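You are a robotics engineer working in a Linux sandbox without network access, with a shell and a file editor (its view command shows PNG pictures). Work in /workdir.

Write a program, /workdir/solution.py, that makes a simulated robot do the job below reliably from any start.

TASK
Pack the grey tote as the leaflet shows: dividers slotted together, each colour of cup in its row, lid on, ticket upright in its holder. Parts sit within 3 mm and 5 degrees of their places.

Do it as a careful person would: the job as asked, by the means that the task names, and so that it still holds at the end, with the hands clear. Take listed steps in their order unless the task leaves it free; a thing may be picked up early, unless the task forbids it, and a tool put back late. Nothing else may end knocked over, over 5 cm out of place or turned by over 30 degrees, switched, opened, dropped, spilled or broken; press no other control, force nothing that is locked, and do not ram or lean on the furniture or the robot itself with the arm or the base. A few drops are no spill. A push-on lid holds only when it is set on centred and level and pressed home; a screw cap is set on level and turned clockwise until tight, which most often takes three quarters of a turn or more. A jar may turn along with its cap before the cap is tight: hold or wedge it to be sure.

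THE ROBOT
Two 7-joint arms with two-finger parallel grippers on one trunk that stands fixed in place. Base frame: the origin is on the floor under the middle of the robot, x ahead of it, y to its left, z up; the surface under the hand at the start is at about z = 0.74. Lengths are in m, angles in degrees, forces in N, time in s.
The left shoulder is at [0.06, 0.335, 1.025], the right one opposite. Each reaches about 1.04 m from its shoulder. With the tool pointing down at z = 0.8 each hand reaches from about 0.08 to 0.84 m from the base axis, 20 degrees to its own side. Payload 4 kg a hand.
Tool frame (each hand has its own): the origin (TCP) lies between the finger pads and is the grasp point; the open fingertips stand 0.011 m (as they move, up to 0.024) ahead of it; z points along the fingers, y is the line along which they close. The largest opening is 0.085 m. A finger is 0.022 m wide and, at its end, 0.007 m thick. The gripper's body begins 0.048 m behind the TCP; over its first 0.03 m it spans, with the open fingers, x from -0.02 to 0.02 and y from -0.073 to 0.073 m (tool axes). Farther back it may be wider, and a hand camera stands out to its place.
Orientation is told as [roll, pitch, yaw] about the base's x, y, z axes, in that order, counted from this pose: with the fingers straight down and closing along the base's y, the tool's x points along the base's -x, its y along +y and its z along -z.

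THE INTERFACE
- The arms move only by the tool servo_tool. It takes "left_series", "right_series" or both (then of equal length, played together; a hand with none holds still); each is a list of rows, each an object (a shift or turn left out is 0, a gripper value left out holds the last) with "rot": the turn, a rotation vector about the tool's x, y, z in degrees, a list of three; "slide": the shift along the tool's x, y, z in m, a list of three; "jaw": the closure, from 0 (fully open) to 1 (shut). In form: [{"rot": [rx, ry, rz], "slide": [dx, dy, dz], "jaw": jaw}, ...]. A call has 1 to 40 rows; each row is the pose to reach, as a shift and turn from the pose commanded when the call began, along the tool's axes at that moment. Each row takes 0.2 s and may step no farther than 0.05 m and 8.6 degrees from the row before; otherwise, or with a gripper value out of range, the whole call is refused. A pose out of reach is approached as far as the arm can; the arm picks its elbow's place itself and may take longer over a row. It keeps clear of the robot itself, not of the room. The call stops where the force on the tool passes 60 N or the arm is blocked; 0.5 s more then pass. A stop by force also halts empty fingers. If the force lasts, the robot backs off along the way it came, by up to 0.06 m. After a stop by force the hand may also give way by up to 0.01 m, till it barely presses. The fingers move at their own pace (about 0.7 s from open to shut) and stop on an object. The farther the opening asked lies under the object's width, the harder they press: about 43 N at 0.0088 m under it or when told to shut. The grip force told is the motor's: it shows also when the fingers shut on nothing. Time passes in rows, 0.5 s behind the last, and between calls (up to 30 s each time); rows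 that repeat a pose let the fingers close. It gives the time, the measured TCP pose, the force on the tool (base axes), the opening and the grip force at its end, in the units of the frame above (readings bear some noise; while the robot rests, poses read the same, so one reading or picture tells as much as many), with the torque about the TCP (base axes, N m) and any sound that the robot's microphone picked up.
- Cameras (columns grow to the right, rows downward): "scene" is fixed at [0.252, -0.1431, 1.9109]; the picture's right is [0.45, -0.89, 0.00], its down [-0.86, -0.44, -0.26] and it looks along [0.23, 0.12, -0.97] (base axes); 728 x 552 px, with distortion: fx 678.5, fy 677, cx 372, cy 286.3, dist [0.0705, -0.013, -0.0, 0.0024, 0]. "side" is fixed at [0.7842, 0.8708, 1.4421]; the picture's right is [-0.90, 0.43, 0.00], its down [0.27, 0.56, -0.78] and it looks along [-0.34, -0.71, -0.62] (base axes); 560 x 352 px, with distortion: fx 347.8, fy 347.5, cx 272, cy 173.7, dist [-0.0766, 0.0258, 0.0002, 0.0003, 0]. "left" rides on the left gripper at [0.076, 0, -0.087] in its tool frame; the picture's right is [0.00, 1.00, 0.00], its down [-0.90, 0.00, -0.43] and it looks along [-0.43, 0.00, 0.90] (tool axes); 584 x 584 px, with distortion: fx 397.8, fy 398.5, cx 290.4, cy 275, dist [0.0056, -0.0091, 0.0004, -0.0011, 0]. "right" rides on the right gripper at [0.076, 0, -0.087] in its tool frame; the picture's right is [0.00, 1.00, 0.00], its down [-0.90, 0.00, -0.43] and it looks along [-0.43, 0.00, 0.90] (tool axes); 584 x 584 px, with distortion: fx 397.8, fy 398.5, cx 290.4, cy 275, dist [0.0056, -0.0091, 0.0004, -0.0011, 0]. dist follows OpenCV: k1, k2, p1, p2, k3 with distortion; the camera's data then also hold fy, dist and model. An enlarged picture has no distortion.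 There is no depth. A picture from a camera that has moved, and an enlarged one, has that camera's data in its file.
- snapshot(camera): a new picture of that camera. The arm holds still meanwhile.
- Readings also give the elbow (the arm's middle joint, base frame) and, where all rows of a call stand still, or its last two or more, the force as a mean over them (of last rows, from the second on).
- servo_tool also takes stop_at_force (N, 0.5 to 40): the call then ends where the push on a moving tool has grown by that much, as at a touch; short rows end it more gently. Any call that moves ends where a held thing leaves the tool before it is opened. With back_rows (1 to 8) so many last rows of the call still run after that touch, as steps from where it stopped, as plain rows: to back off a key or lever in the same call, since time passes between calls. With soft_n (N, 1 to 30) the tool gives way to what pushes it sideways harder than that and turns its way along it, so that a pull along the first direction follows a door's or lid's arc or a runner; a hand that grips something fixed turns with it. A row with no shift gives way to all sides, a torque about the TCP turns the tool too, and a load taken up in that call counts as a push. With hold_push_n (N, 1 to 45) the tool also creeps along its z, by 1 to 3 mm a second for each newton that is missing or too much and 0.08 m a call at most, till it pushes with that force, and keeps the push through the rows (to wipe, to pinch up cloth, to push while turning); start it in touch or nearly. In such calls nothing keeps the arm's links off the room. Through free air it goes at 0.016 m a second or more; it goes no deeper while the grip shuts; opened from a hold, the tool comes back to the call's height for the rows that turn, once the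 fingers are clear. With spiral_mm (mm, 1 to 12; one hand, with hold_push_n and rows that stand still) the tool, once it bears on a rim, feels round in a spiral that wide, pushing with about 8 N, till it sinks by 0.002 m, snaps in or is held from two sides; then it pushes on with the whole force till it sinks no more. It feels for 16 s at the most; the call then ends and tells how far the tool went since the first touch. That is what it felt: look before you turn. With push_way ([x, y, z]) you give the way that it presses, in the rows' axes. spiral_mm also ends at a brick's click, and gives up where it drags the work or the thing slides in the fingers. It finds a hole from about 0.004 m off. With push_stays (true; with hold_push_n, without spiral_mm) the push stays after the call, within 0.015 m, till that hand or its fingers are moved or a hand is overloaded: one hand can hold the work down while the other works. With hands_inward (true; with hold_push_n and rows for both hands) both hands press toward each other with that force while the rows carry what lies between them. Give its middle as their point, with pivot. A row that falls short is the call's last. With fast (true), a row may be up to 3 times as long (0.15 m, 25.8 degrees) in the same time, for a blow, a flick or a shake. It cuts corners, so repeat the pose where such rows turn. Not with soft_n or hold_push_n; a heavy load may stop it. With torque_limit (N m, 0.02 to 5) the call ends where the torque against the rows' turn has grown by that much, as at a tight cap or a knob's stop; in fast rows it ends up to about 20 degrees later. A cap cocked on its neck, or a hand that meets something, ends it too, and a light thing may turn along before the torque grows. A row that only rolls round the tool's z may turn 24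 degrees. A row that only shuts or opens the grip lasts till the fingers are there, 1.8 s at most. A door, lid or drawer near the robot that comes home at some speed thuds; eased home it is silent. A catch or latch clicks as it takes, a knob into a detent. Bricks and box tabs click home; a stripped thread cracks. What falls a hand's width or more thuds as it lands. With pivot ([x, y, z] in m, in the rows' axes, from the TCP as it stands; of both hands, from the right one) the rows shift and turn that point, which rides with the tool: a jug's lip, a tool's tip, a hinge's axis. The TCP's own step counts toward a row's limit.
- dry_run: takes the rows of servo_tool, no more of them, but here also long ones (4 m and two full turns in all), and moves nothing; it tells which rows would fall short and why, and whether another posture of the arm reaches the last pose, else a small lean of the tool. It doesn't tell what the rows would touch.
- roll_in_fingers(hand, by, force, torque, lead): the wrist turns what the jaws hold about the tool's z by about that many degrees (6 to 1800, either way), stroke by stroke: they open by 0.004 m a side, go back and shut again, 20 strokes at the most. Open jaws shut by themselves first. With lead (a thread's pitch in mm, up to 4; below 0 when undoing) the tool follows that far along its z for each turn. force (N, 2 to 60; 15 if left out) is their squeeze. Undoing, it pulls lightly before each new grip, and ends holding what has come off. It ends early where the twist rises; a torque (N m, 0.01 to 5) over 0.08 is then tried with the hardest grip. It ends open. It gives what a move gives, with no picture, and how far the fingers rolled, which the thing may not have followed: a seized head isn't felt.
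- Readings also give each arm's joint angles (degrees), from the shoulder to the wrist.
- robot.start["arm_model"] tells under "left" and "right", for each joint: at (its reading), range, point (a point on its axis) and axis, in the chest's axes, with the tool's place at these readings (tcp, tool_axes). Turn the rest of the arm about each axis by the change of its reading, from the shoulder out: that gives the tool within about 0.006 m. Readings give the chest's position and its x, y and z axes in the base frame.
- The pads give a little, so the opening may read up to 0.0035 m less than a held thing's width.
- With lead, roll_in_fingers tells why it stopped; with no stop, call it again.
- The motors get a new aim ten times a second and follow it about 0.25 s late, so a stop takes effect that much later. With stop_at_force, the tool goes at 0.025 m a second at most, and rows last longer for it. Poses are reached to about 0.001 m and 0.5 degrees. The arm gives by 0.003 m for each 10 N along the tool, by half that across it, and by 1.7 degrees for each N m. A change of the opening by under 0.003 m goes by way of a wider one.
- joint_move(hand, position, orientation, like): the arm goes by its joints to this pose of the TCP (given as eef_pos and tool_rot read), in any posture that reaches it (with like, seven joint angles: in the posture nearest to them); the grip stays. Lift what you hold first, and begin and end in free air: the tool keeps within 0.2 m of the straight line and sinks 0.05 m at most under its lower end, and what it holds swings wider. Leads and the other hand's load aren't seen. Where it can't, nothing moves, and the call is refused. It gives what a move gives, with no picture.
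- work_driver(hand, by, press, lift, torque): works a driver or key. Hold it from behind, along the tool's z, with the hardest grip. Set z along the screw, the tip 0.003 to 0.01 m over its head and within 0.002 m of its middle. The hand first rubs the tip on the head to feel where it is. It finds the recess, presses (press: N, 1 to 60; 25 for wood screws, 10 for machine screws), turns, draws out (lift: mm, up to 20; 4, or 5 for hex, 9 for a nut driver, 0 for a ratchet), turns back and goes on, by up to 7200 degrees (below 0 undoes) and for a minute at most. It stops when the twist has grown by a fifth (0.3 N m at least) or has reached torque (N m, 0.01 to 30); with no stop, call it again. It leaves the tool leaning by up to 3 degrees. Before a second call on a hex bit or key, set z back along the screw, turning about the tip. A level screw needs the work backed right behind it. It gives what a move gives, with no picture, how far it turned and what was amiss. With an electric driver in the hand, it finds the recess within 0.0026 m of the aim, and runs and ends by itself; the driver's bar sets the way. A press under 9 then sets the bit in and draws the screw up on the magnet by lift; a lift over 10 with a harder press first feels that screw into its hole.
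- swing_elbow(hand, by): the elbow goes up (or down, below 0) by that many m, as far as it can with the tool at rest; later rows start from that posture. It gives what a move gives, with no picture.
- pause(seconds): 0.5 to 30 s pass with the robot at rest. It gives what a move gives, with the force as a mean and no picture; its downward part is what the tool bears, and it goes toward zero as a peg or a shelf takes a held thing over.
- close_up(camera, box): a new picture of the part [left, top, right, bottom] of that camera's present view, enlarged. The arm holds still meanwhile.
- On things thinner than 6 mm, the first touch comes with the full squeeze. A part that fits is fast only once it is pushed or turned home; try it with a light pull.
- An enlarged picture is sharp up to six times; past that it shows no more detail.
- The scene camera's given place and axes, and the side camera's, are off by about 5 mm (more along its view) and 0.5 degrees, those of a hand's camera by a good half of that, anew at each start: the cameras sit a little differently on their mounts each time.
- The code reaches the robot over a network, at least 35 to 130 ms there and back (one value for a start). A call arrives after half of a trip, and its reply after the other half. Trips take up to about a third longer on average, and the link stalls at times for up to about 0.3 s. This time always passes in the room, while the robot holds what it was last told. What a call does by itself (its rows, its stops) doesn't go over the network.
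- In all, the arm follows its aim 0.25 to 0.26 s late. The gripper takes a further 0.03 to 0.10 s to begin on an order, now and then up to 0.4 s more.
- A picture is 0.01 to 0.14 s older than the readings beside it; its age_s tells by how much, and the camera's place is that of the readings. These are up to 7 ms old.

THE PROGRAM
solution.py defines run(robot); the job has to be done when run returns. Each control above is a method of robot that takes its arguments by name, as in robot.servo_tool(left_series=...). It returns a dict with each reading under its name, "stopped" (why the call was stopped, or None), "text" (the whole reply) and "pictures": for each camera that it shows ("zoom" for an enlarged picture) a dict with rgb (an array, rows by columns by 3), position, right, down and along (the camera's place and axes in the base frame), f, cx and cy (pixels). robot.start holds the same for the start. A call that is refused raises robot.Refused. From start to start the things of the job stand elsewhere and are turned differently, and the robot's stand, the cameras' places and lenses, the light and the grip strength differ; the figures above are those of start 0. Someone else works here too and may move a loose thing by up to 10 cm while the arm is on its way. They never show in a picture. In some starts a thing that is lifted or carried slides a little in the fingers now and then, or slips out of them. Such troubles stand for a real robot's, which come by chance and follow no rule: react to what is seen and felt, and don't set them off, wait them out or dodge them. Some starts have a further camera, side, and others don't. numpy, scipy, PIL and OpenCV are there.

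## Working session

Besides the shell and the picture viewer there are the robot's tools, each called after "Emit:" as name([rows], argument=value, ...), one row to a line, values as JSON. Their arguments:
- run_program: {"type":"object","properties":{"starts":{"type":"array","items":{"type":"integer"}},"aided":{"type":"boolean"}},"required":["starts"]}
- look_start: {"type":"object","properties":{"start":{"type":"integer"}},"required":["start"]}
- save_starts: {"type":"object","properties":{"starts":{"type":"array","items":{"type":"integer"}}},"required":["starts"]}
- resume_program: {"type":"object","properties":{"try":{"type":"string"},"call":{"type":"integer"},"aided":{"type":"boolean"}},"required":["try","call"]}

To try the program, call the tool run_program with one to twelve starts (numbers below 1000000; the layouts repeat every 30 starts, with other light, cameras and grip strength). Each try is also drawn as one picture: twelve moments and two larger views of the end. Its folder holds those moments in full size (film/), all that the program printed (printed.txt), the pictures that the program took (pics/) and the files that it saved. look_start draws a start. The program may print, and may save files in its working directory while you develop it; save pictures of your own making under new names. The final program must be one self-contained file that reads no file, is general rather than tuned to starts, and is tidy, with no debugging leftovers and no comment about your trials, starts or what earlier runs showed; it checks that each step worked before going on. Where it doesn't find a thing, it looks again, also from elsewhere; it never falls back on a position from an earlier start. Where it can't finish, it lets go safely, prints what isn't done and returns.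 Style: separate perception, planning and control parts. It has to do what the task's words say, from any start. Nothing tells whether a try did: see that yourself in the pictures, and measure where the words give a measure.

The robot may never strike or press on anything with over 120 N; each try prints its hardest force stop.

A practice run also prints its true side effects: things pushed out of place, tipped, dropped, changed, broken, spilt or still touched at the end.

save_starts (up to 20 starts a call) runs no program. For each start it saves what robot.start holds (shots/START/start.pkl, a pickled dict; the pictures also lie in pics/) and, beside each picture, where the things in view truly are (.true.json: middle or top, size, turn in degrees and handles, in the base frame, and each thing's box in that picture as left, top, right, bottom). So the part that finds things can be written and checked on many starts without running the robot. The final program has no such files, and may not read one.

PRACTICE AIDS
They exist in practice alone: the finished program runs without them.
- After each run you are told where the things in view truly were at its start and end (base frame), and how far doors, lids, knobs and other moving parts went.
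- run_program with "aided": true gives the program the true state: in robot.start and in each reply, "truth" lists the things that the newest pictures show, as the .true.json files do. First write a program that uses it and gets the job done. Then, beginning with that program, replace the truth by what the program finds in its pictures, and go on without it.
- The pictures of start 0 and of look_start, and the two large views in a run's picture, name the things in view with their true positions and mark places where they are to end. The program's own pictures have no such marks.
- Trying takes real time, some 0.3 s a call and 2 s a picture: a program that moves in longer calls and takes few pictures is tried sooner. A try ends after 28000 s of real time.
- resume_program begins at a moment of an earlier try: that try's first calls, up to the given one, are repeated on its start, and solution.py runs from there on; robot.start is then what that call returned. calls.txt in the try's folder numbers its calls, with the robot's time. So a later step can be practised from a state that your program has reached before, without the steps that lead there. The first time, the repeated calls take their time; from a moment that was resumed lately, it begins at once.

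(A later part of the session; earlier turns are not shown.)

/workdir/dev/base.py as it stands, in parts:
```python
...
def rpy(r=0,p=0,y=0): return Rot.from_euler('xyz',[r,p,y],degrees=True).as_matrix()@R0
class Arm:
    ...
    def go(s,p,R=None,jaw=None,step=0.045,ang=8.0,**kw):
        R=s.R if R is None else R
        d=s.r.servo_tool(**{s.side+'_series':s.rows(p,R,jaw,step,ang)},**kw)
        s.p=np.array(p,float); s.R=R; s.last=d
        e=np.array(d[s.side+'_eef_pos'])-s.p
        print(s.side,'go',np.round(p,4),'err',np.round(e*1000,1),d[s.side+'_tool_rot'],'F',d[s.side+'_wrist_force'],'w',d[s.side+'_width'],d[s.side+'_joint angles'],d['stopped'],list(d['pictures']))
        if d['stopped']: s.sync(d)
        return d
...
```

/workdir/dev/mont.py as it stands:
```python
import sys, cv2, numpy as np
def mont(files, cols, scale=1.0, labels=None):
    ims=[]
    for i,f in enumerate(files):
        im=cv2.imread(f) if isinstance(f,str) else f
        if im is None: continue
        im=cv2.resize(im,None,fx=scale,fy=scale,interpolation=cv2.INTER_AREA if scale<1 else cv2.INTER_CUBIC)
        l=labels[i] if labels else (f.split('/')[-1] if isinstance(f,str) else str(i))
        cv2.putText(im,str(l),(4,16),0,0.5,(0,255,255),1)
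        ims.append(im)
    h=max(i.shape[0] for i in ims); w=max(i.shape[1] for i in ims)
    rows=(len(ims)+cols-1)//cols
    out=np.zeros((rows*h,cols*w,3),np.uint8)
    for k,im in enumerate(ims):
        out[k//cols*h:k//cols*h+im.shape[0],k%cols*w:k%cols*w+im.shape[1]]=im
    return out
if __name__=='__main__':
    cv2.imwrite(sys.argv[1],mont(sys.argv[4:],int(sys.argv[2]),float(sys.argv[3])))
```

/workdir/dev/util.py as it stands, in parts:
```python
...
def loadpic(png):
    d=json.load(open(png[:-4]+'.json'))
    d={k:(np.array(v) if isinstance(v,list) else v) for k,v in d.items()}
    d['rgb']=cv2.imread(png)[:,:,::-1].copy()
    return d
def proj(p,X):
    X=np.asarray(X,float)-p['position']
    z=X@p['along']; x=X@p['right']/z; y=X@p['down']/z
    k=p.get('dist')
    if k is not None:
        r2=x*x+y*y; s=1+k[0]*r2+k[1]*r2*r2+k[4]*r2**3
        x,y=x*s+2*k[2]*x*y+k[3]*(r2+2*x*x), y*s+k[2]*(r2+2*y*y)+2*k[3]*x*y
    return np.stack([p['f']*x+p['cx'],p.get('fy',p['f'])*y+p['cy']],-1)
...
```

View /workdir/v/a.png

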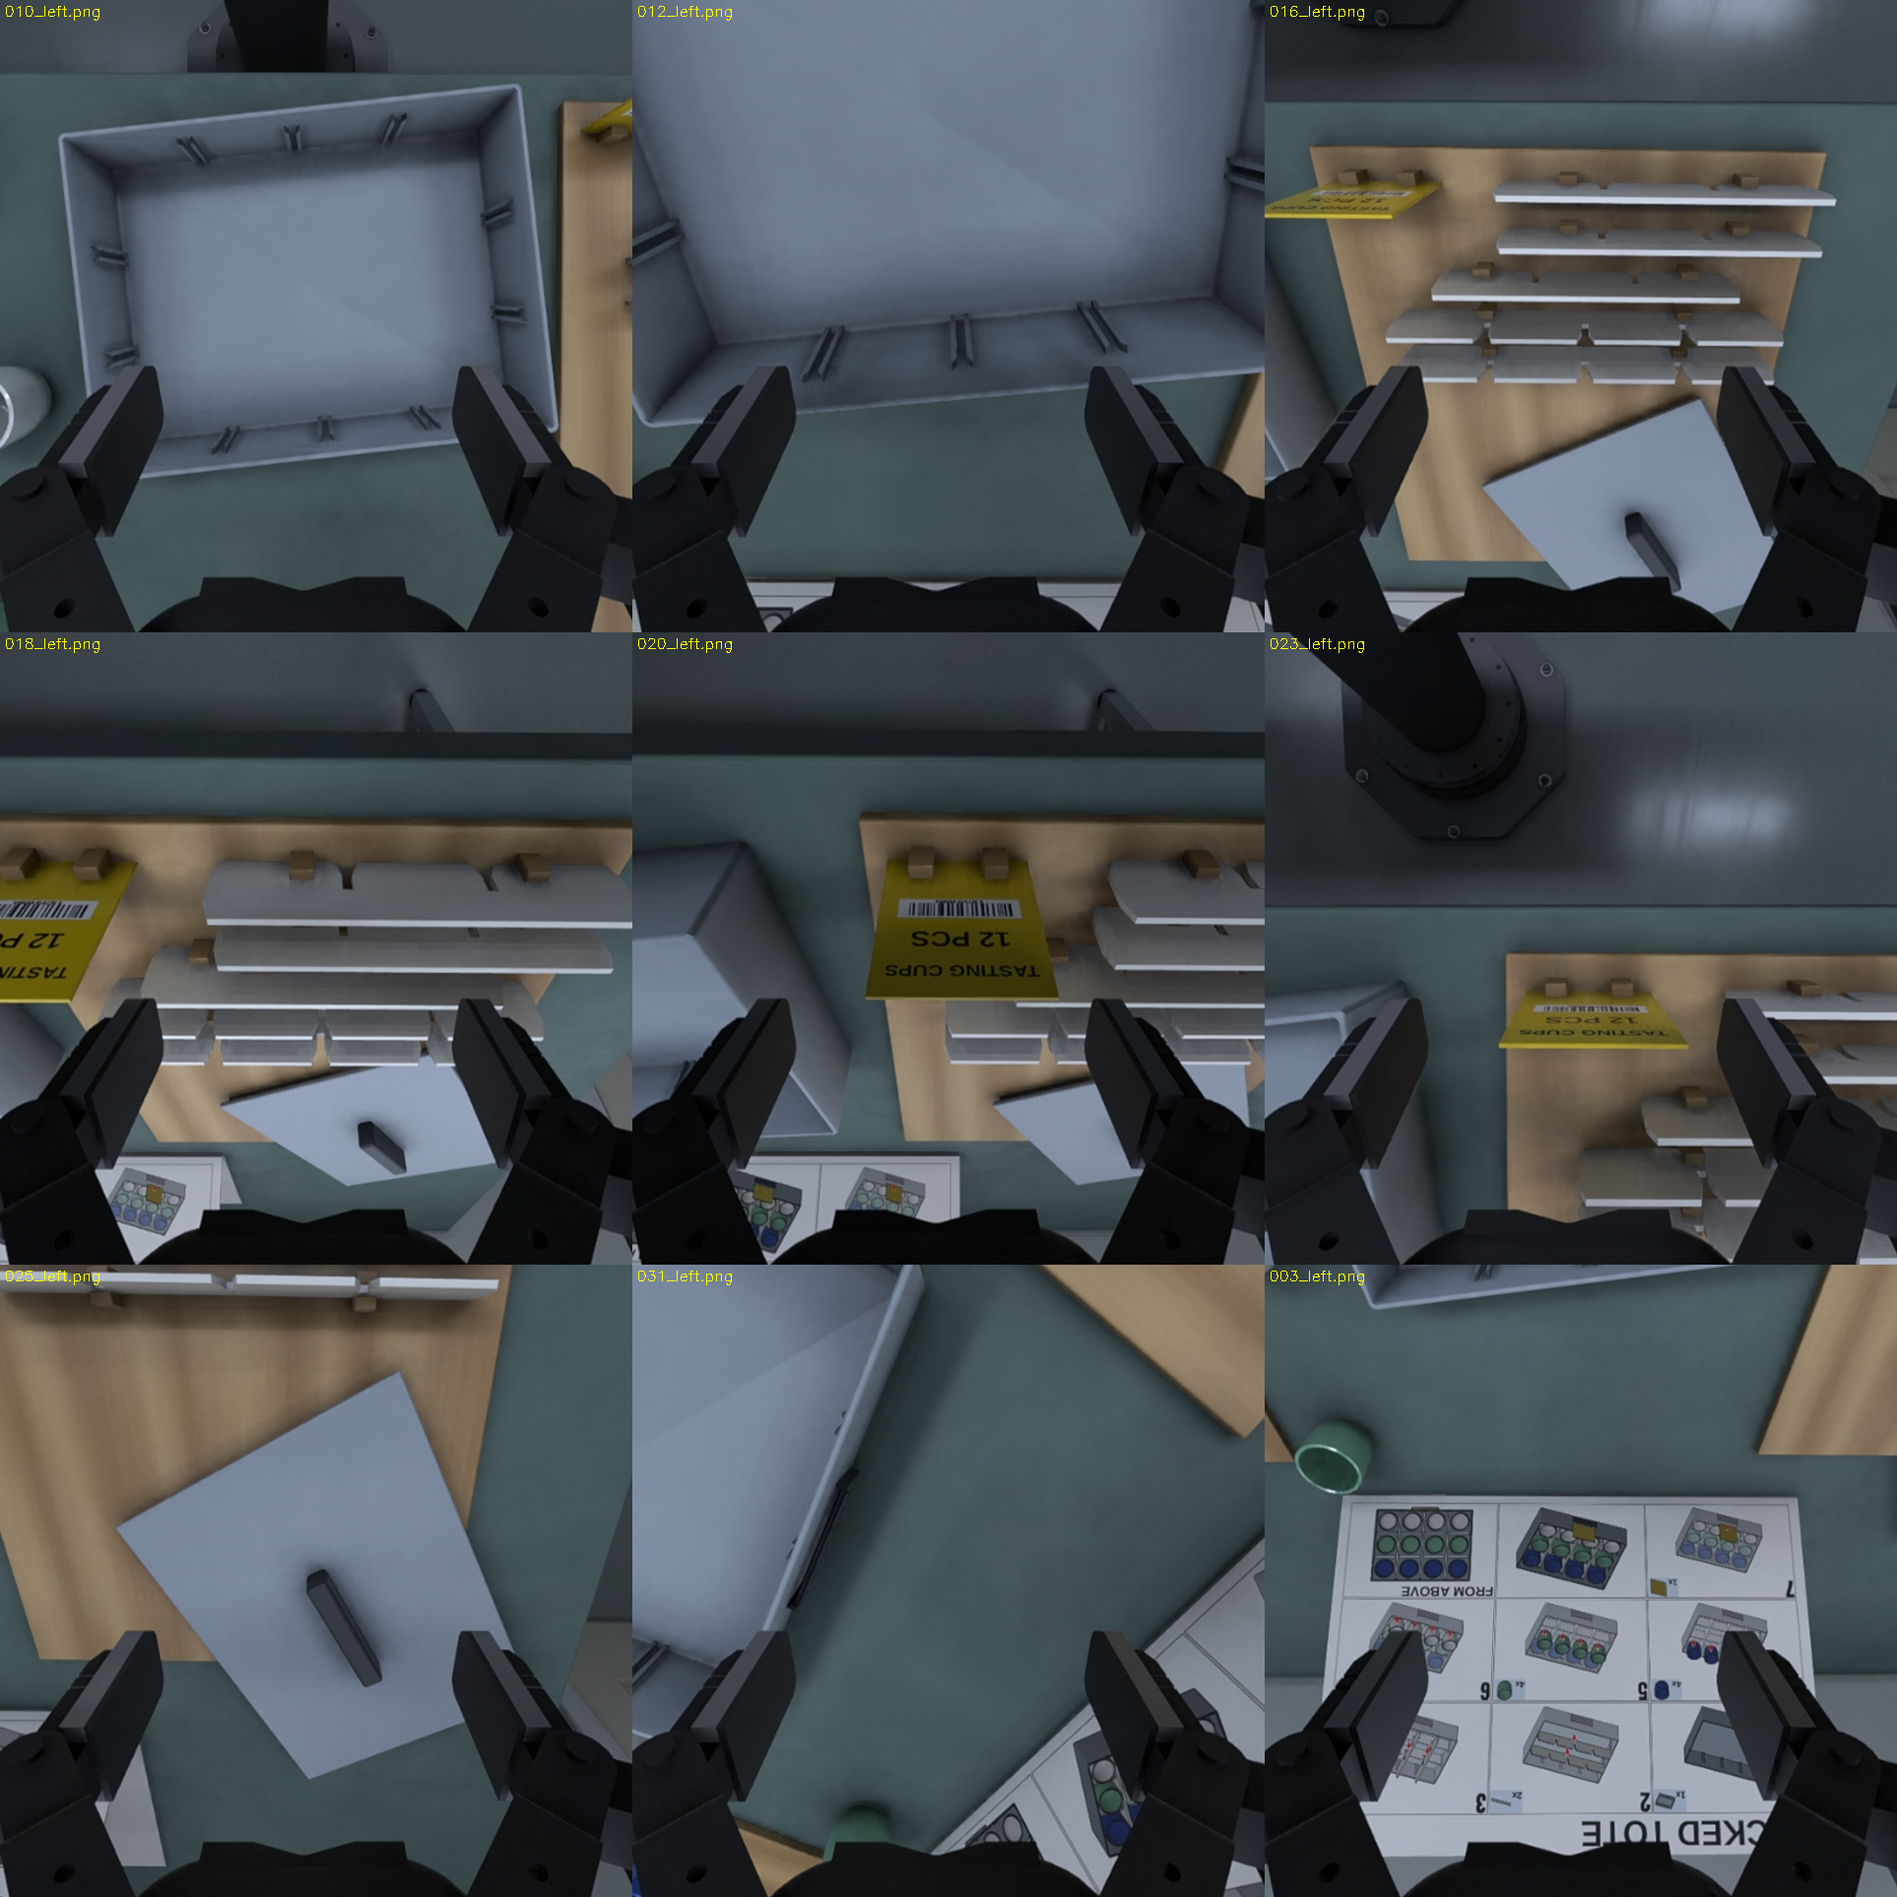

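View /workdir/runs/003_start0/film.png

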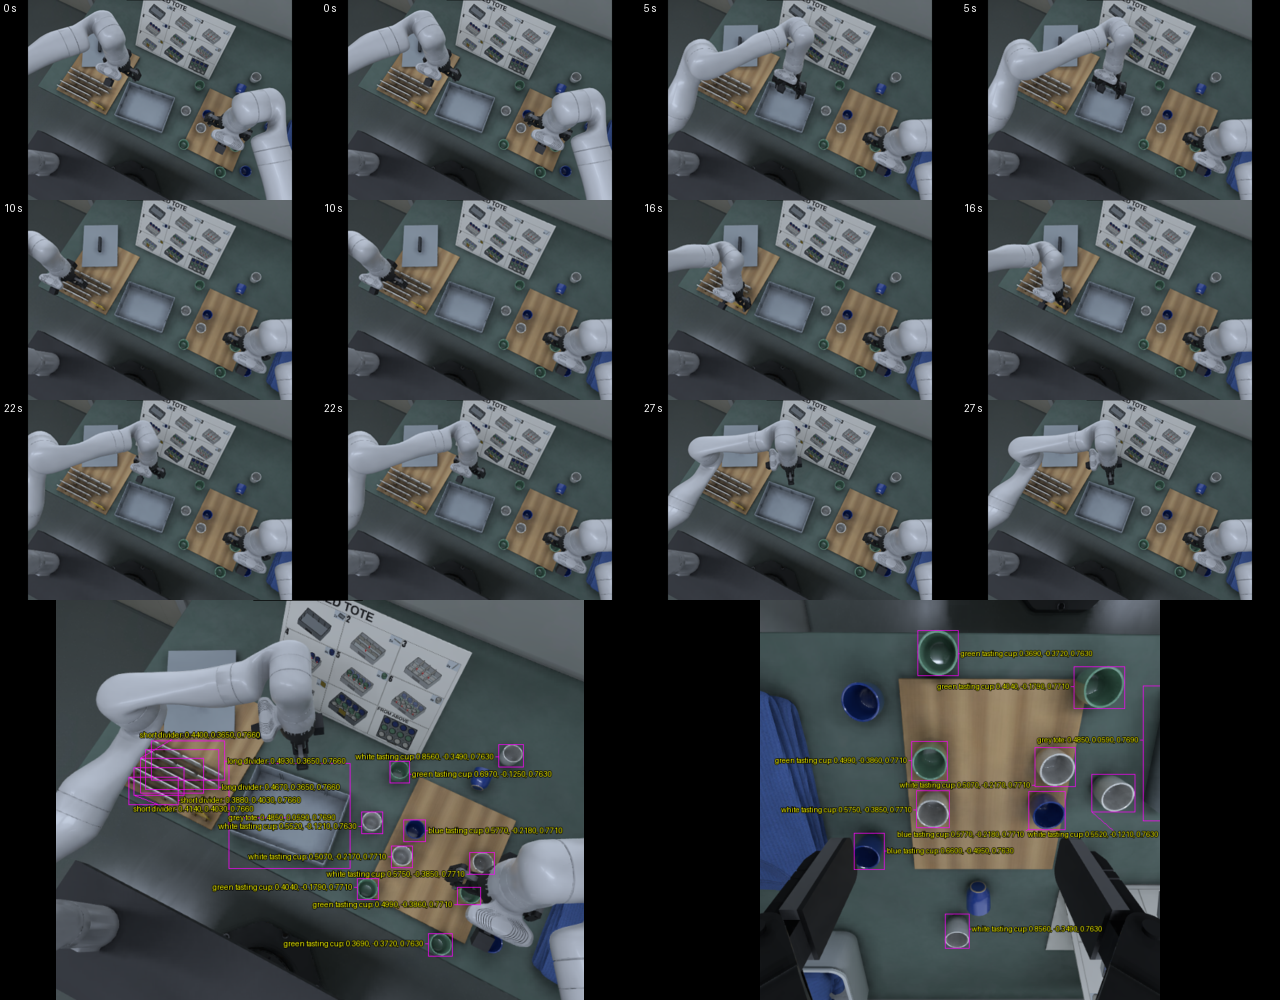

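```bash
cd /workdir; cat >> dev/base.py <<'E'
CAM=np.array([0.076,0,-0.087]); ALONG=np.array([-0.43,0,0.903])
def yawgo(A,p,r,pi,y,jaw=None):
    # turn by unwrapped yaw
    y0=getattr(A,'yaw',0); n=int(np.ceil(abs(y-y0)/150)) or 1; p0=A.p.copy()
    for k in range(1,n+1):
        A.go(p0+(np.array(p)-p0)*k/n,rpy(r,pi,y0+(y-y0)*k/n),jaw=jaw)
    A.yaw=y
def look(A,target,dist,pitch,yaw,roll=0,up=0.0):
    R=rpy(roll,pitch,yaw); al=ALONG+up*np.array([-0.903,0,-0.43]); al/=np.linalg.norm(al)
    yawgo(A,np.array(target)-R@(CAM+dist*al),roll,pitch,yaw)
    return A.r.snapshot(camera=A.side)
E
cat dev/base.py > solution.py; cat >> solution.py <<'E'
def run(robot):
    L=Arm(robot,'left'); R=Arm(robot,'right')
    R.go([0.35,-0.5,1.05],rpy())
    T=[0.485,0.059,0.78]
    for pitch,yaw in ((25,0),(0,0),(10,60),(20,120),(20,180),(0,180),(15,240),(15,90)):
        look(L,T,0.36,pitch,yaw,up=0.12)
    # close views of the holder and guides
    H=[0.574,0.068,0.77]
    look(L,H,0.19,25,90); robot.close_up(camera='left',box=[200,185,380,365])
    look(L,H,0.19,-10,180); robot.close_up(camera='left',box=[180,165,400,385])
    look(L,[0.57,0.068,0.765],0.19,-15,0); robot.close_up(camera='left',box=[230,215,350,335])
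    look(L,[0.56,0.068,0.775],0.19,25,0); robot.close_up(camera='left',box=[230,215,350,335])
    yawgo(L,[0.4,0.45,1.05],0,0,0)
    for pitch,yaw in ((25,0),(0,0),(10,60),(20,120),(20,180),(0,180),(15,240),(15,90)):
        look(R,T,0.36,pitch,yaw,up=0.12)
    look(R,[0.552,-0.121,0.77],0.19,25,0); robot.close_up(camera='right',box=[210,195,370,355])
    look(R,[0.552,-0.121,0.77],0.19,-20,0); robot.close_up(camera='right',box=[210,195,370,355])
    look(R,[0.77,-0.3,0.76],0.25,0,0); robot.close_up(camera='right',box=[190,175,390,375])
E
```

```text
(no output)
```

Emit:
run_program(starts=[0])

```text
start 0: the program ran to its end; ended at 66 s after 56 calls; force stops 0; side effects: none; picture: runs/004_start0/film.png
truly, at the start (base frame, m): grey tote middle [0.485, 0.059, 0.769], turned 96.0 degrees; long divider middle [0.467, 0.365, 0.766], turned -90.0 degrees; long divider middle [0.493, 0.365, 0.766], turned -90.0 degrees; short divider middle [0.388, 0.403, 0.766], turned -90.0 degrees; short divider middle [0.414, 0.403, 0.766], turned -90.0 degrees; short divider middle [0.44, 0.365, 0.766], turned -90.0 degrees; white tasting cup middle [0.552, -0.121, 0.763], turned -129.0 degrees; white tasting cup middle [0.507, -0.217, 0.771], turned 5.0 degrees; white tasting cup middle [0.575, -0.385, 0.771], turned 126.0 degrees; white tasting cup middle [0.856, -0.349, 0.763], turned 29.0 degrees; green tasting cup middle [0.369, -0.372, 0.763], turned -11.0 degrees; green tasting cup middle [0.404, -0.179, 0.771], turned -128.0 degrees; green tasting cup middle [0.697, -0.125, 0.763], turned -164.0 degrees; green tasting cup middle [0.499, -0.386, 0.771], turned 173.0 degrees; blue tasting cup middle [0.577, -0.218, 0.771], turned 44.0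 degrees; blue tasting cup middle [0.66, -0.495, 0.763], turned -99.0 degrees
truly, at the end (base frame, m): grey tote middle [0.485, 0.059, 0.769], turned 96.0 degrees; long divider middle [0.467, 0.365, 0.766], turned -90.0 degrees; long divider middle [0.493, 0.365, 0.766], turned -90.0 degrees; short divider middle [0.388, 0.403, 0.766], turned -90.0 degrees; short divider middle [0.414, 0.403, 0.766], turned -90.0 degrees; short divider middle [0.44, 0.365, 0.766], turned -90.0 degrees; white tasting cup middle [0.552, -0.121, 0.763], turned -129.0 degrees; white tasting cup middle [0.507, -0.217, 0.771], turned 5.0 degrees; white tasting cup middle [0.575, -0.385, 0.771], turned 126.0 degrees; white tasting cup middle [0.856, -0.349, 0.763], turned 29.0 degrees; green tasting cup middle [0.369, -0.372, 0.763], turned -11.0 degrees; green tasting cup middle [0.404, -0.179, 0.771], turned -128.0 degrees; green tasting cup middle [0.697, -0.125, 0.763], turned -164.0 degrees; green tasting cup middle [0.499, -0.386, 0.771], turned 173.0 degrees; blue tasting cup middle [0.577, -0.218, 0.771], turned 44.0 degrees; blue tasting cup middle [0.66, -0.495, 0.763], turned -99.0 degrees
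 []
left go [0.5943 0.068  0.8523] err [-0.4 -0.1 -0.4] [-0.3, -9.9, 179.9] F [0.2, 0.5, 0.1] w 0.0852 [31.9, 56.2, 20.0, 54.6, -19.7, 81.3, -14.2] None []
left go [0.5685 0.068  0.8487] err [ 0.2 -0.6 -0.4] [0.0, -15.1, 90.0] F [-0.4, 0.0, -0.1] w 0.0852 [37.4, 51.8, 7.6, 64.3, 7.1, 72.4, 55.1] None []
left go [0.5426 0.068  0.8452] err [ 0.6 -0.1 -0.5] [0.2, -14.9, -0.1] F [-0.1, -0.5, -0.2] w 0.0852 [24.3, 38.1, -13.4, 96.0, 28.2, 37.4, 124.8] None []
left go [0.5906 0.068  0.854 ] err [ 0.2 -0.2  0.3] [-0.2, 24.9, 0.0] F [-0.2, 0.3, -0.3] w 0.0852 [17.7, 72.2, -22.2, 23.6, 9.6, 107.9, 152.2] None []
left go [0.4  0.45 1.05] err [ 0.7 -0.3  1. ] [-0.1, 0.0, 0.1] F [-0.4, -0.9, 0.2] w 0.0852 [-73.9, 22.3, -75.3, 95.6, 21.8, 79.3, 175.4] None []
right go [0.4713 0.059  1.0261] err [-2.3 -7.4 -0.8] [0.1, 24.4, 0.1] F [1.0, -0.9, -0.1] w 0.085 [30.7, 57.1, -23.1, 25.5, 1.9, 116.9, 134.0] None []
right go [0.3686 0.059  0.9973] err [-2.5 -8.7 -1. ] [0.2, -0.3, -0.1] F [0.1, -0.3, 0.9] w 0.085 [38.3, 28.0, -20.5, 80.9, 10.2, 72.6, 120.3] None []
right go [ 0.4465 -0.0076  1.0142] err [-2.9 -7.1 -0.2] [-0.3, 9.5, 60.0] F [0.1, -0.2, -0.6] w 0.085 [16.4, 43.9, -55.4, 64.9, 34.4, 96.6, 175.3] None []
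right go [0.5025 0.0286 1.024 ] err [-45.2 -34.6  -8.7] [-1.4, 12.1, 74.9] F [-0.1, -0.7, -0.6] w 0.085 [16.2, 61.8, -92.0, 59.9, 66.3, 117.5, 175.3] None []
right go [0.5201 0.059  1.024 ] err [-62.9 -65.   -8.9] [-1.8, 11.8, 75.3] F [0.1, -0.6, -0.6] w 0.085 [16.0, 61.6, -92.1, 60.6, 66.5, 117.1, 175.4] None []
right go [0.6014 0.059  0.9973] err [-163.6 -139.   -19.7] [-1.8, -8.3, 76.1] F [-0.3, -0.1, -0.7] w 0.085 [-13.1, 63.6, -106.0, 96.5, 65.2, 93.6, 166.4] None []
right go [0.5131 0.1077 1.02  ] err [ -58.4 -170.1  -34. ] [-5.3, -3.8, 90.7] F [-0.5, -0.7, -0.6] w 0.085 [-0.3, 76.5, -121.7, 90.5, 80.5, 117.4, 175.3] None []
right go [0.485  0.0028 1.02  ] err [-61.9  33.5  -3.3] [15.7, 27.9, -53.0] F [0.0, 0.5, -0.2] w 0.085 [-15.7, 56.1, -94.7, 93.8, 46.5, 61.4, 45.2] None []
right go [ 0.5826 -0.121   0.849 ] err [-292.7  266.6   12.1] [-16.8, 37.9, -157.5] F [0.8, 0.3, 0.3] w 0.085 [88.6, 31.8, 20.6, 127.1, -22.3, -16.0, -22.7] None []
right go [ 0.5177 -0.121   0.8475] err [-173.2  297.9   27.7] [-13.2, -5.3, -145.6] F [0.4, -0.1, 0.4] w 0.085 [48.4, 46.1, -9.1, 71.5, -8.6, 63.3, -17.0] None []
right go [ 0.7385 -0.3     0.8987] err [-680.5  500.7   12.1] [-13.5, 14.1, -150.4] F [1.0, -0.2, -0.4] w 0.085 [97.9, 26.6, 5.8, 102.6, 6.6, 32.7, -66.9] None []
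```

```bash
cd /workdir; P=runs/004_start0/pics; ls $P | grep png | tr '\n' ' '; head -14 runs/004_start0/printed.txt; python3 dev/mont.py v/a.png 2 1.2 $(ls $P/*zoom.png | head -4)
```

```text
000_left.png 000_right.png 000_scene.png 000_side.png 003_left.png 006_left.png 008_left.png 010_left.png 013_left.png 015_left.png 017_left.png 020_left.png 022_left.png 023_zoom.png 025_left.png 026_zoom.png 031_left.png 032_zoom.png 034_left.png 035_zoom.png 040_right.png 042_right.png 044_right.png 047_right.png 049_right.png 051_right.png 053_right.png 056_right.png 058_right.png 059_zoom.png 062_right.png 063_zoom.png 065_right.png 066_zoom.png right go [ 0.35 -0.5   1.05] err [1.7 2.  1.1] [0.0, 0.0, 0.0] F [0.0, 0.3, -0.3] w 0.085 [-87.9, 41.7, -104.5, 99.3, 40.2, 92.5, 160.9] None []
left go [0.4713 0.059  1.0261] err [0.6 0.6 0.5] [0.1, 24.8, 0.2] F [0.2, 0.1, 0.3] w 0.0852 [15.4, 46.9, -29.6, 49.0, 5.7, 107.8, 140.3] None []
left go [0.3686 0.059  0.9973] err [ 0.1 -0.1 -0.5] [0.0, 0.0, 0.3] F [-0.5, -0.4, 0.3] w 0.0852 [17.6, 19.8, -32.1, 95.2, 11.2, 68.2, 127.5] None []
left go [ 0.4465 -0.0076  1.0142] err [-0.1 -0.  -0.1] [0.1, 9.9, 59.8] F [0.6, -0.2, -0.2] w 0.0852 [23.4, 30.1, -19.8, 74.8, 0.0, 74.8, 79.7] None []
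left go [0.5025 0.0286 1.024 ] err [ 0.7 -0.4  0.6] [0.1, 20.1, 120.0] F [-1.0, -0.5, 0.5] w 0.0852 [22.7, 20.7, -7.6, 88.7, -9.3, 53.8, 35.0] None []
left go [0.5201 0.059  1.024 ] err [ 0.1  0.  -0.2] [0.3, 20.0, -179.8] F [0.1, 0.6, -0.1] w 0.0852 [48.2, 20.8, 15.7, 89.0, 6.7, 54.4, -37.6] None []
left go [0.6014 0.059  0.9973] err [ 0.  -1.   0.9] [-0.1, -0.1, 179.9] F [-0.2, 0.0, 0.9] w 0.0852 [30.9, 44.0, 10.9, 49.8, -7.5, 86.8, -22.5] None []
left go [0.5131 0.1077 1.02  ] err [ 0.2  0.  -0.1] [0.2, 15.0, -119.9] F [-0.4, -0.1, 0.9] w 0.0852 [53.1, 29.9, 30.4, 76.4, 0.4, 76.0, -86.4] None []
left go [0.485  0.0028 1.02  ] err [ 0.5  0.5 -0.2] [0.2, 15.0, 90.2] F [-0.3, -0.2, 0.0] w 0.0852 [23.0, 27.3, -11.2, 78.1, -8.2, 67.2, 59.9] None []
left go [0.574  0.0986 0.849 ] err [ 0.6 -0.9  0.4] [0.1, 25.0, 89.8] F [0.5, -0.2, 0.2] w 0.0852 [1.2, 44.3, -16.6, 87.1, -18.2, 45.7, 89.8] None []
left go [0.5943 0.068  0.8523] err [-0.4 -0.1 -0.4] [-0.3, -9.9, 179.9] F [0.2, 0.5, 0.1] w 0.0852 [31.9, 56.2, 20.0, 54.6, -19.7, 81.3, -14.2] None []
left go [0.5685 0.068  0.8487] err [ 0.2 -0.6 -0.4] [0.0, -15.1, 90.0] F [-0.4, 0.0, -0.1] w 0.0852 [37.4, 51.8, 7.6, 64.3, 7.1, 72.4, 55.1] None []
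left go [0.5426 0.068  0.8452] err [ 0.6 -0.1 -0.5] [0.2, -14.9, -0.1] F [-0.1, -0.5, -0.2] w 0.0852 [24.3, 38.1, -13.4, 96.0, 28.2, 37.4, 124.8] None []
left go [0.5906 0.068  0.854 ] err [ 0.2 -0.2  0.3] [-0.2, 24.9, 0.0] F [-0.2, 0.3, -0.3] w 0.0852 [17.7, 72.2, -22.2, 23.6, 9.6, 107.9, 152.2] None []
```

View /workdir/v/a.png

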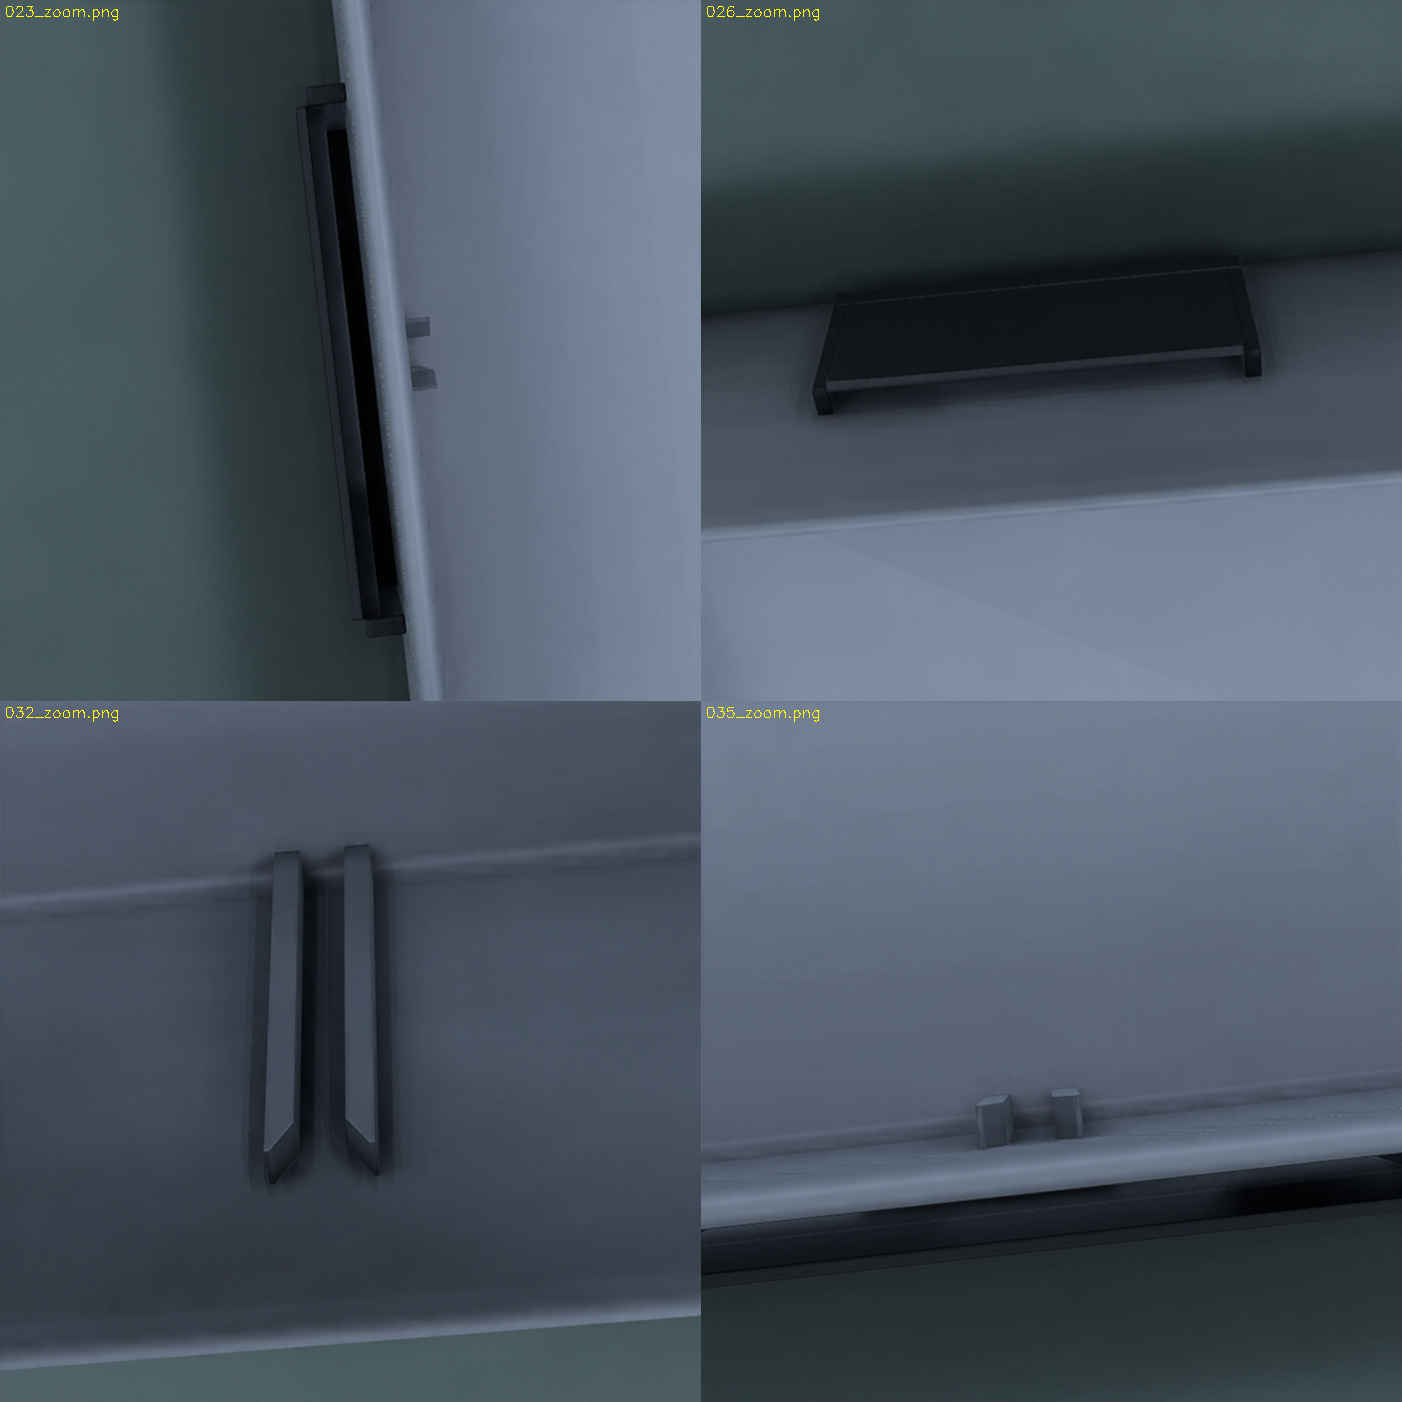

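```bash
cd /workdir; cat > dev/cal0.py <<'E'
from util import *
from scipy.spatial.transform import Rotation as Rot
from scipy.optimize import least_squares
from scipy.ndimage import map_coordinates, gaussian_filter
def corr(p,c):
    q=dict(p); M=np.stack([p['right'],p['down'],p['along']],1)
    u,_,vt=np.linalg.svd(M); M=u@vt
    q['position']=p['position']+M@c[:3]; M=M@Rot.from_rotvec(c[3:6]).as_matrix()
    q['right'],q['down'],q['along']=M.T
    return q
def rim(x):
    cx,cy,z,yaw,a,b=x
    P=[];T=[]
    for s in(1,-1):
        for t in np.linspace(-.94,.94,40): P.append([t*a,s*b,0]);T.append([0,s,0])
        for t in np.linspace(-.92,.92,30): P.append([s*a,t*b,0]);T.append([s,0,0])
    R=Rot.from_euler('z',yaw).as_matrix()
    return np.array(P)@R.T+[cx,cy,z],np.array(T)@R.T
def fit(pics):
    x=np.array([.485,.059,.7975,np.radians(96),.1175,.0885,0,0,0,0,0,0])
    G=[gaussian_filter(p['rgb'].astype(float)@[.5,0,.5],0.7) for p in pics]
    for rng in (12,6,3,2,2):
        obs=[]
        P,N=rim(x[:6])
        for p,g in zip(pics,G):
            q=corr(p,x[6:]); uv=proj(q,P); T=np.cross(N,[0,0,1]); t=proj(q,P+T*1e-3)-uv; t/=np.linalg.norm(t,axis=1)[:,None]
            n=np.stack([-t[:,1],t[:,0]],1); n*=np.sign(((proj(q,P+N*1e-3)-uv)*n).sum(1))[:,None]
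            s=np.arange(-rng,rng+.01,.25); S=uv[:,None]+n[:,None]*s[None,:,None]
            v=map_coordinates(g,[S[...,1],S[...,0]],order=3,mode='nearest'); d=-np.gradient(v,axis=1)*4
            k=d[:,1:-1].argmax(1)+1; i=np.arange(len(k)); a,b,c=d[i,k-1],d[i,k],d[i,k+1]
            off=s[k]+.25*np.clip(.5*(a-c)/(a-2*b+c-1e-9),-1,1)
            ok=(b>6)&(uv>5).all(1)&(uv<578).all(1)&(((q['position']-P)*N).sum(1)<0)&~((uv[:,1]>330)&(abs(uv[:,0]-290)>115))&(uv[:,1]<520)
            obs.append((ok,(uv+n*off[:,None])[ok],n[ok]))
        def res(x,split=False):
            P,_=rim(x[:6]); r=[((proj(corr(p,x[6:]),P[ok])-m)*n).sum(1) for p,(ok,m,n) in zip(pics,obs)]
            return r if split else np.concatenate(r)
        r=least_squares(res,x,loss='cauchy',f_scale=max(.2,rng/10),x_scale=1e-3); x=r.x
    print('tote',np.round(x[:3]*1000,2),np.degrees(x[3]),x[4:6]*2000,'cam',np.round(x[6:9]*1000,2),np.round(np.degrees(x[9:]),3))
    print([(len(a),round(float(np.median(abs(a))),2)) for a in res(x,True)])
    J=r.jac; print('sd',np.round(np.sqrt(np.diag(np.linalg.inv(J.T@J)))*.2*1000,2))
    return x
if __name__=='__main__':
    ids=['003','006','008','010','013','015','017','020']
    pics=[loadpic(f'/workdir/runs/004_start0/pics/{i}_left.png') for i in ids]
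    x=fit(pics); np.save('/workdir/dev/cal0L.npy',x)
    fit([pics[i] for i in (0,4,7)]);fit([pics[i] for i in (2,3,6)]); fit([pics[i] for i in (0,2,4,6)])
    cv2.imwrite('/workdir/v/a.png',mont([p['rgb'][:,:,::-1].copy() for p in pics],4,.6))
E
cd dev; python3 cal0.py
```

```text
tote [481.03  58.51 797.83] 95.96565578058768 [235.76713007 177.52892708] cam [ 2.93  1.46 -6.18] [0.492 0.129 0.23 ]
[(109, 0.11), (67, 0.09), (110, 0.08), (124, 0.08), (105, 0.1), (66, 0.1), (120, 0.22), (134, 0.13)]
sd [0.08 0.02 0.39 2.69 2.38 1.79 0.38 0.84 7.34 0.46 0.8  2.62]
tote [480.24  58.62 801.38] 93.26966954579149 [282.22662402 212.46733866] cam [  8.16  -6.57 -77.8 ] [ 0.46  -0.151  2.923]
[(109, 0.11), (105, 0.07), (134, 0.07)]
sd [8.700e-01 7.000e-02 3.230e+00 1.475e+01 2.480e+01 1.866e+01 2.440e+00
 8.630e+00 7.584e+01 7.800e-01 1.750e+00 1.472e+01]
tote [477.1   58.7  808.65] 94.36006838920832 [492.36761261 370.47258637] cam [  11.85  -45.48 -392.79] [ 0.478 -0.116  1.814]
[(110, 0.06), (124, 0.08), (120, 0.13)]
sd [  1.64   0.16   5.1   14.41  51.99  39.09   5.1   18.69 157.38   1.02
   2.75  14.19]
tote [479.55  58.44 805.26] 95.26988227087703 [323.31860216 243.18208885] cam [   4.64  -11.91 -141.92] [0.697 0.141 0.952]
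[(109, 0.08), (110, 0.08), (105, 0.08), (120, 0.09)]
sd [ 0.48  0.05  2.3   7.65 14.3  10.76  0.96  4.87 44.22  0.79  1.2   7.64]
```

```bash
cd /workdir; cat > dev/base.py <<'E'
import numpy as np, cv2, pickle, json, time
from scipy.spatial.transform import Rotation as Rot
R0=np.diag([-1.,1,-1]); UP=np.array([0,0,1.])
def rpy(r=0,p=0,y=0): return Rot.from_euler('xyz',[r,p,y],degrees=True).as_matrix()@R0
def rotv(v): return Rot.from_rotvec(v).as_matrix()
def swing_twist(R):
    z=-R[:,2]; ax=np.cross(UP,z); s=np.linalg.norm(ax)
    sw=ax/s*np.arctan2(s,z[2]) if s>1e-9 else np.zeros(3)
    M=rotv(-sw)@R@R0
    return sw,np.arctan2(M[1,0],M[0,0])
CAM=np.array([0.076,0,-0.087]); ALONG=np.array([-0.43,0,0.903])
class Arm:
    def __init__(s,robot,side):
        s.r=robot; s.side=side; s.sg=1 if side=='left' else -1; s.sh=np.array([0.06,0.335*s.sg,1.025]); s.sync(robot.start)
    def sync(s,d):
        s.last=d; s.p=np.array(d[s.side+'_eef_pos'],float); s.R=rpy(*d[s.side+'_tool_rot']); s.q=d[s.side+'_joint angles']
    def az(s,p,R):
        w=p-0.31*R[:,2]-s.sh; return np.arctan2(w[1],w[0])
    def path(s,p,R,step,ang):
        s0,t0=swing_twist(s.R); s1,t1=swing_twist(R)
        want=s.az(s.p,s.R)+np.radians(180-s.sg*s.q[6]); t0+=2*np.pi*np.round((want-t0)/2/np.pi)
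        a=s.az(p,R); t1=a+(t1-a)%(2*np.pi)
        if np.linalg.norm(Rot.from_matrix(s.R.T@R).as_rotvec())<.3: t1+=2*np.pi*np.round((t0-t1)/2/np.pi)
        n=max(1,int(np.ceil(max(np.linalg.norm(p-s.p)/step,np.degrees(np.hypot(np.linalg.norm(s1-s0),t1-t0))/ang))))
        return [(s.p+(p-s.p)*k/n,rotv(s0+(s1-s0)*k/n)@rotv(UP*(t0+(t1-t0)*k/n))@R0) for k in range(1,n+1)]
    def go(s,p,R=None,jaw=None,step=0.04,ang=7.5,**kw):
        R=s.R if R is None else R; p=np.array(p,float)
        P=s.path(p,R,step,ang)
        while P:
            part,P=P[:22],P[22:]
            rows=[{'slide':(s.R.T@(a-s.p)).tolist(),'rot':Rot.from_matrix(s.R.T@b).as_rotvec(degrees=True).tolist()} for a,b in part]
            if jaw is not None:
                for o in rows:o['jaw']=jaw
            d=s.r.servo_tool(**{s.side+'_series':rows},**kw); s.sync(d)
            if d['stopped']: break
        e=s.p-p; er=Rot.from_matrix(s.R@R.T).as_rotvec(degrees=True)
        print(s.side[0],np.round(p,4),'err',np.round(e*1000,1),np.round(er,1),'F',d[s.side+'_wrist_force'],'w',d[s.side+'_width'],np.round(s.q).astype(int),d['stopped'] or '')
        if np.linalg.norm(e)>.02 and not kw: raise RuntimeError(d['text'])
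        return d
    def jaw(s,j):
        d=s.r.servo_tool(**{s.side+'_series':[{'jaw':j}]}); s.sync(d)
        print(s.side[0],'jaw',j,d[s.side+'_width'],d[s.side+'_grasp_force'],d[s.side+'_wrist_force'],d[s.side+'_moment'],d.get('sound',''))
        return d
    def snap(s,box=None):
        return s.r.close_up(camera=s.side,box=box) if box else s.r.snapshot(camera=s.side)
def look(A,target,dist,pitch,yaw,roll=0,up=0.0):
    R=rpy(roll,pitch,yaw); al=ALONG+up*np.array([-0.903,0,-0.43]); al/=np.linalg.norm(al)
    A.go(np.array(target)-R@(CAM+dist*al),R)
E
cat dev/base.py > solution.py; cat >> solution.py <<'E'
def run(robot):
    L=Arm(robot,'left'); R=Arm(robot,'right')
    R.go([0.4,-0.35,1.0],rpy(0,0,-90))
    L.go([0.467,0.365,0.87],rpy(0,0,90),jaw=0.8)
    for i in range(3): L.go([0.467,0.365,0.87],rpy(0,0,90))
    L.snap()
    L.go([0.467,0.365,0.791],rpy(0,0,90),step=0.02)
    L.go([0.467,0.365,0.791],rpy(0,0,90))
    L.jaw(1)
    L.go([0.467,0.365,0.9],rpy(0,0,90),step=0.02)
    L.go([0.45,0.15,0.98],rpy(0,0,180))
    L.snap()
    # right camera looks level along +y
    look(R,[0.45,0.15,1.02],0.36,-64.5,90)
    R.snap(); R.snap([140,220,440,440])
    d=robot.pause(seconds=1); print(d['text'])
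    T=np.array([0.481,0.0585]); a=np.radians(96); ex=np.array([np.cos(a),np.sin(a)]); ey=np.array([-ex[1],ex[0]])
    R.go([0.42,-0.3,1.0],rpy(0,0,-90))
    c=T+ey*0.029
    L.go([*c,0.86],rpy(0,0,96)); L.go([*c,0.85],rpy(0,0,96)); L.go([*c,0.85],rpy(0,0,96)); L.snap()
    d=L.go([*c,0.780],rpy(0,0,96),step=0.005,stop_at_force=8); print(d['text'])
    L.jaw(0.8); L.go([*c,0.95],rpy(0,0,96)); L.snap()
    # short divider
    L.go([0.44,0.365,0.87],rpy(0,0,90)); L.go([0.44,0.365,0.85],rpy(0,0,90))
    L.go([0.44,0.365,0.791],rpy(0,0,90),step=0.02); L.jaw(1); L.go([0.44,0.365,0.9],rpy(0,0,90),step=0.02)
    L.go([0.45,0.15,0.98],rpy(0,0,180)); L.snap()
    look(R,[0.45,0.15,1.02],0.36,-64.5,90)
    R.snap([140,220,440,440])
    L.go([0.45,0.15,0.98],rpy(0,0,90)); R.snap([190,130,390,430])
    R.go([0.42,-0.3,1.0],rpy(0,0,-90))
    c=T
    L.go([*c,0.86],rpy(0,0,186)); L.go([*c,0.85],rpy(0,0,186)); L.go([*c,0.85],rpy(0,0,186)); L.snap()
    d=L.go([*c,0.780],rpy(0,0,186),step=0.005,stop_at_force=8)
    L.jaw(0.8); L.go([*c,0.95],rpy(0,0,186)); L.snap()
    L.go([0.45,0.15,0.98],rpy(0,0,90))
    look(R,[0.45,0.15,1.02],0.36,-64.5,90)
    for j in (0.8,0.35,0):
        L.jaw(j); R.snap([170,130,410,430])
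    R.snap()
E
```

```text
(no output)
```

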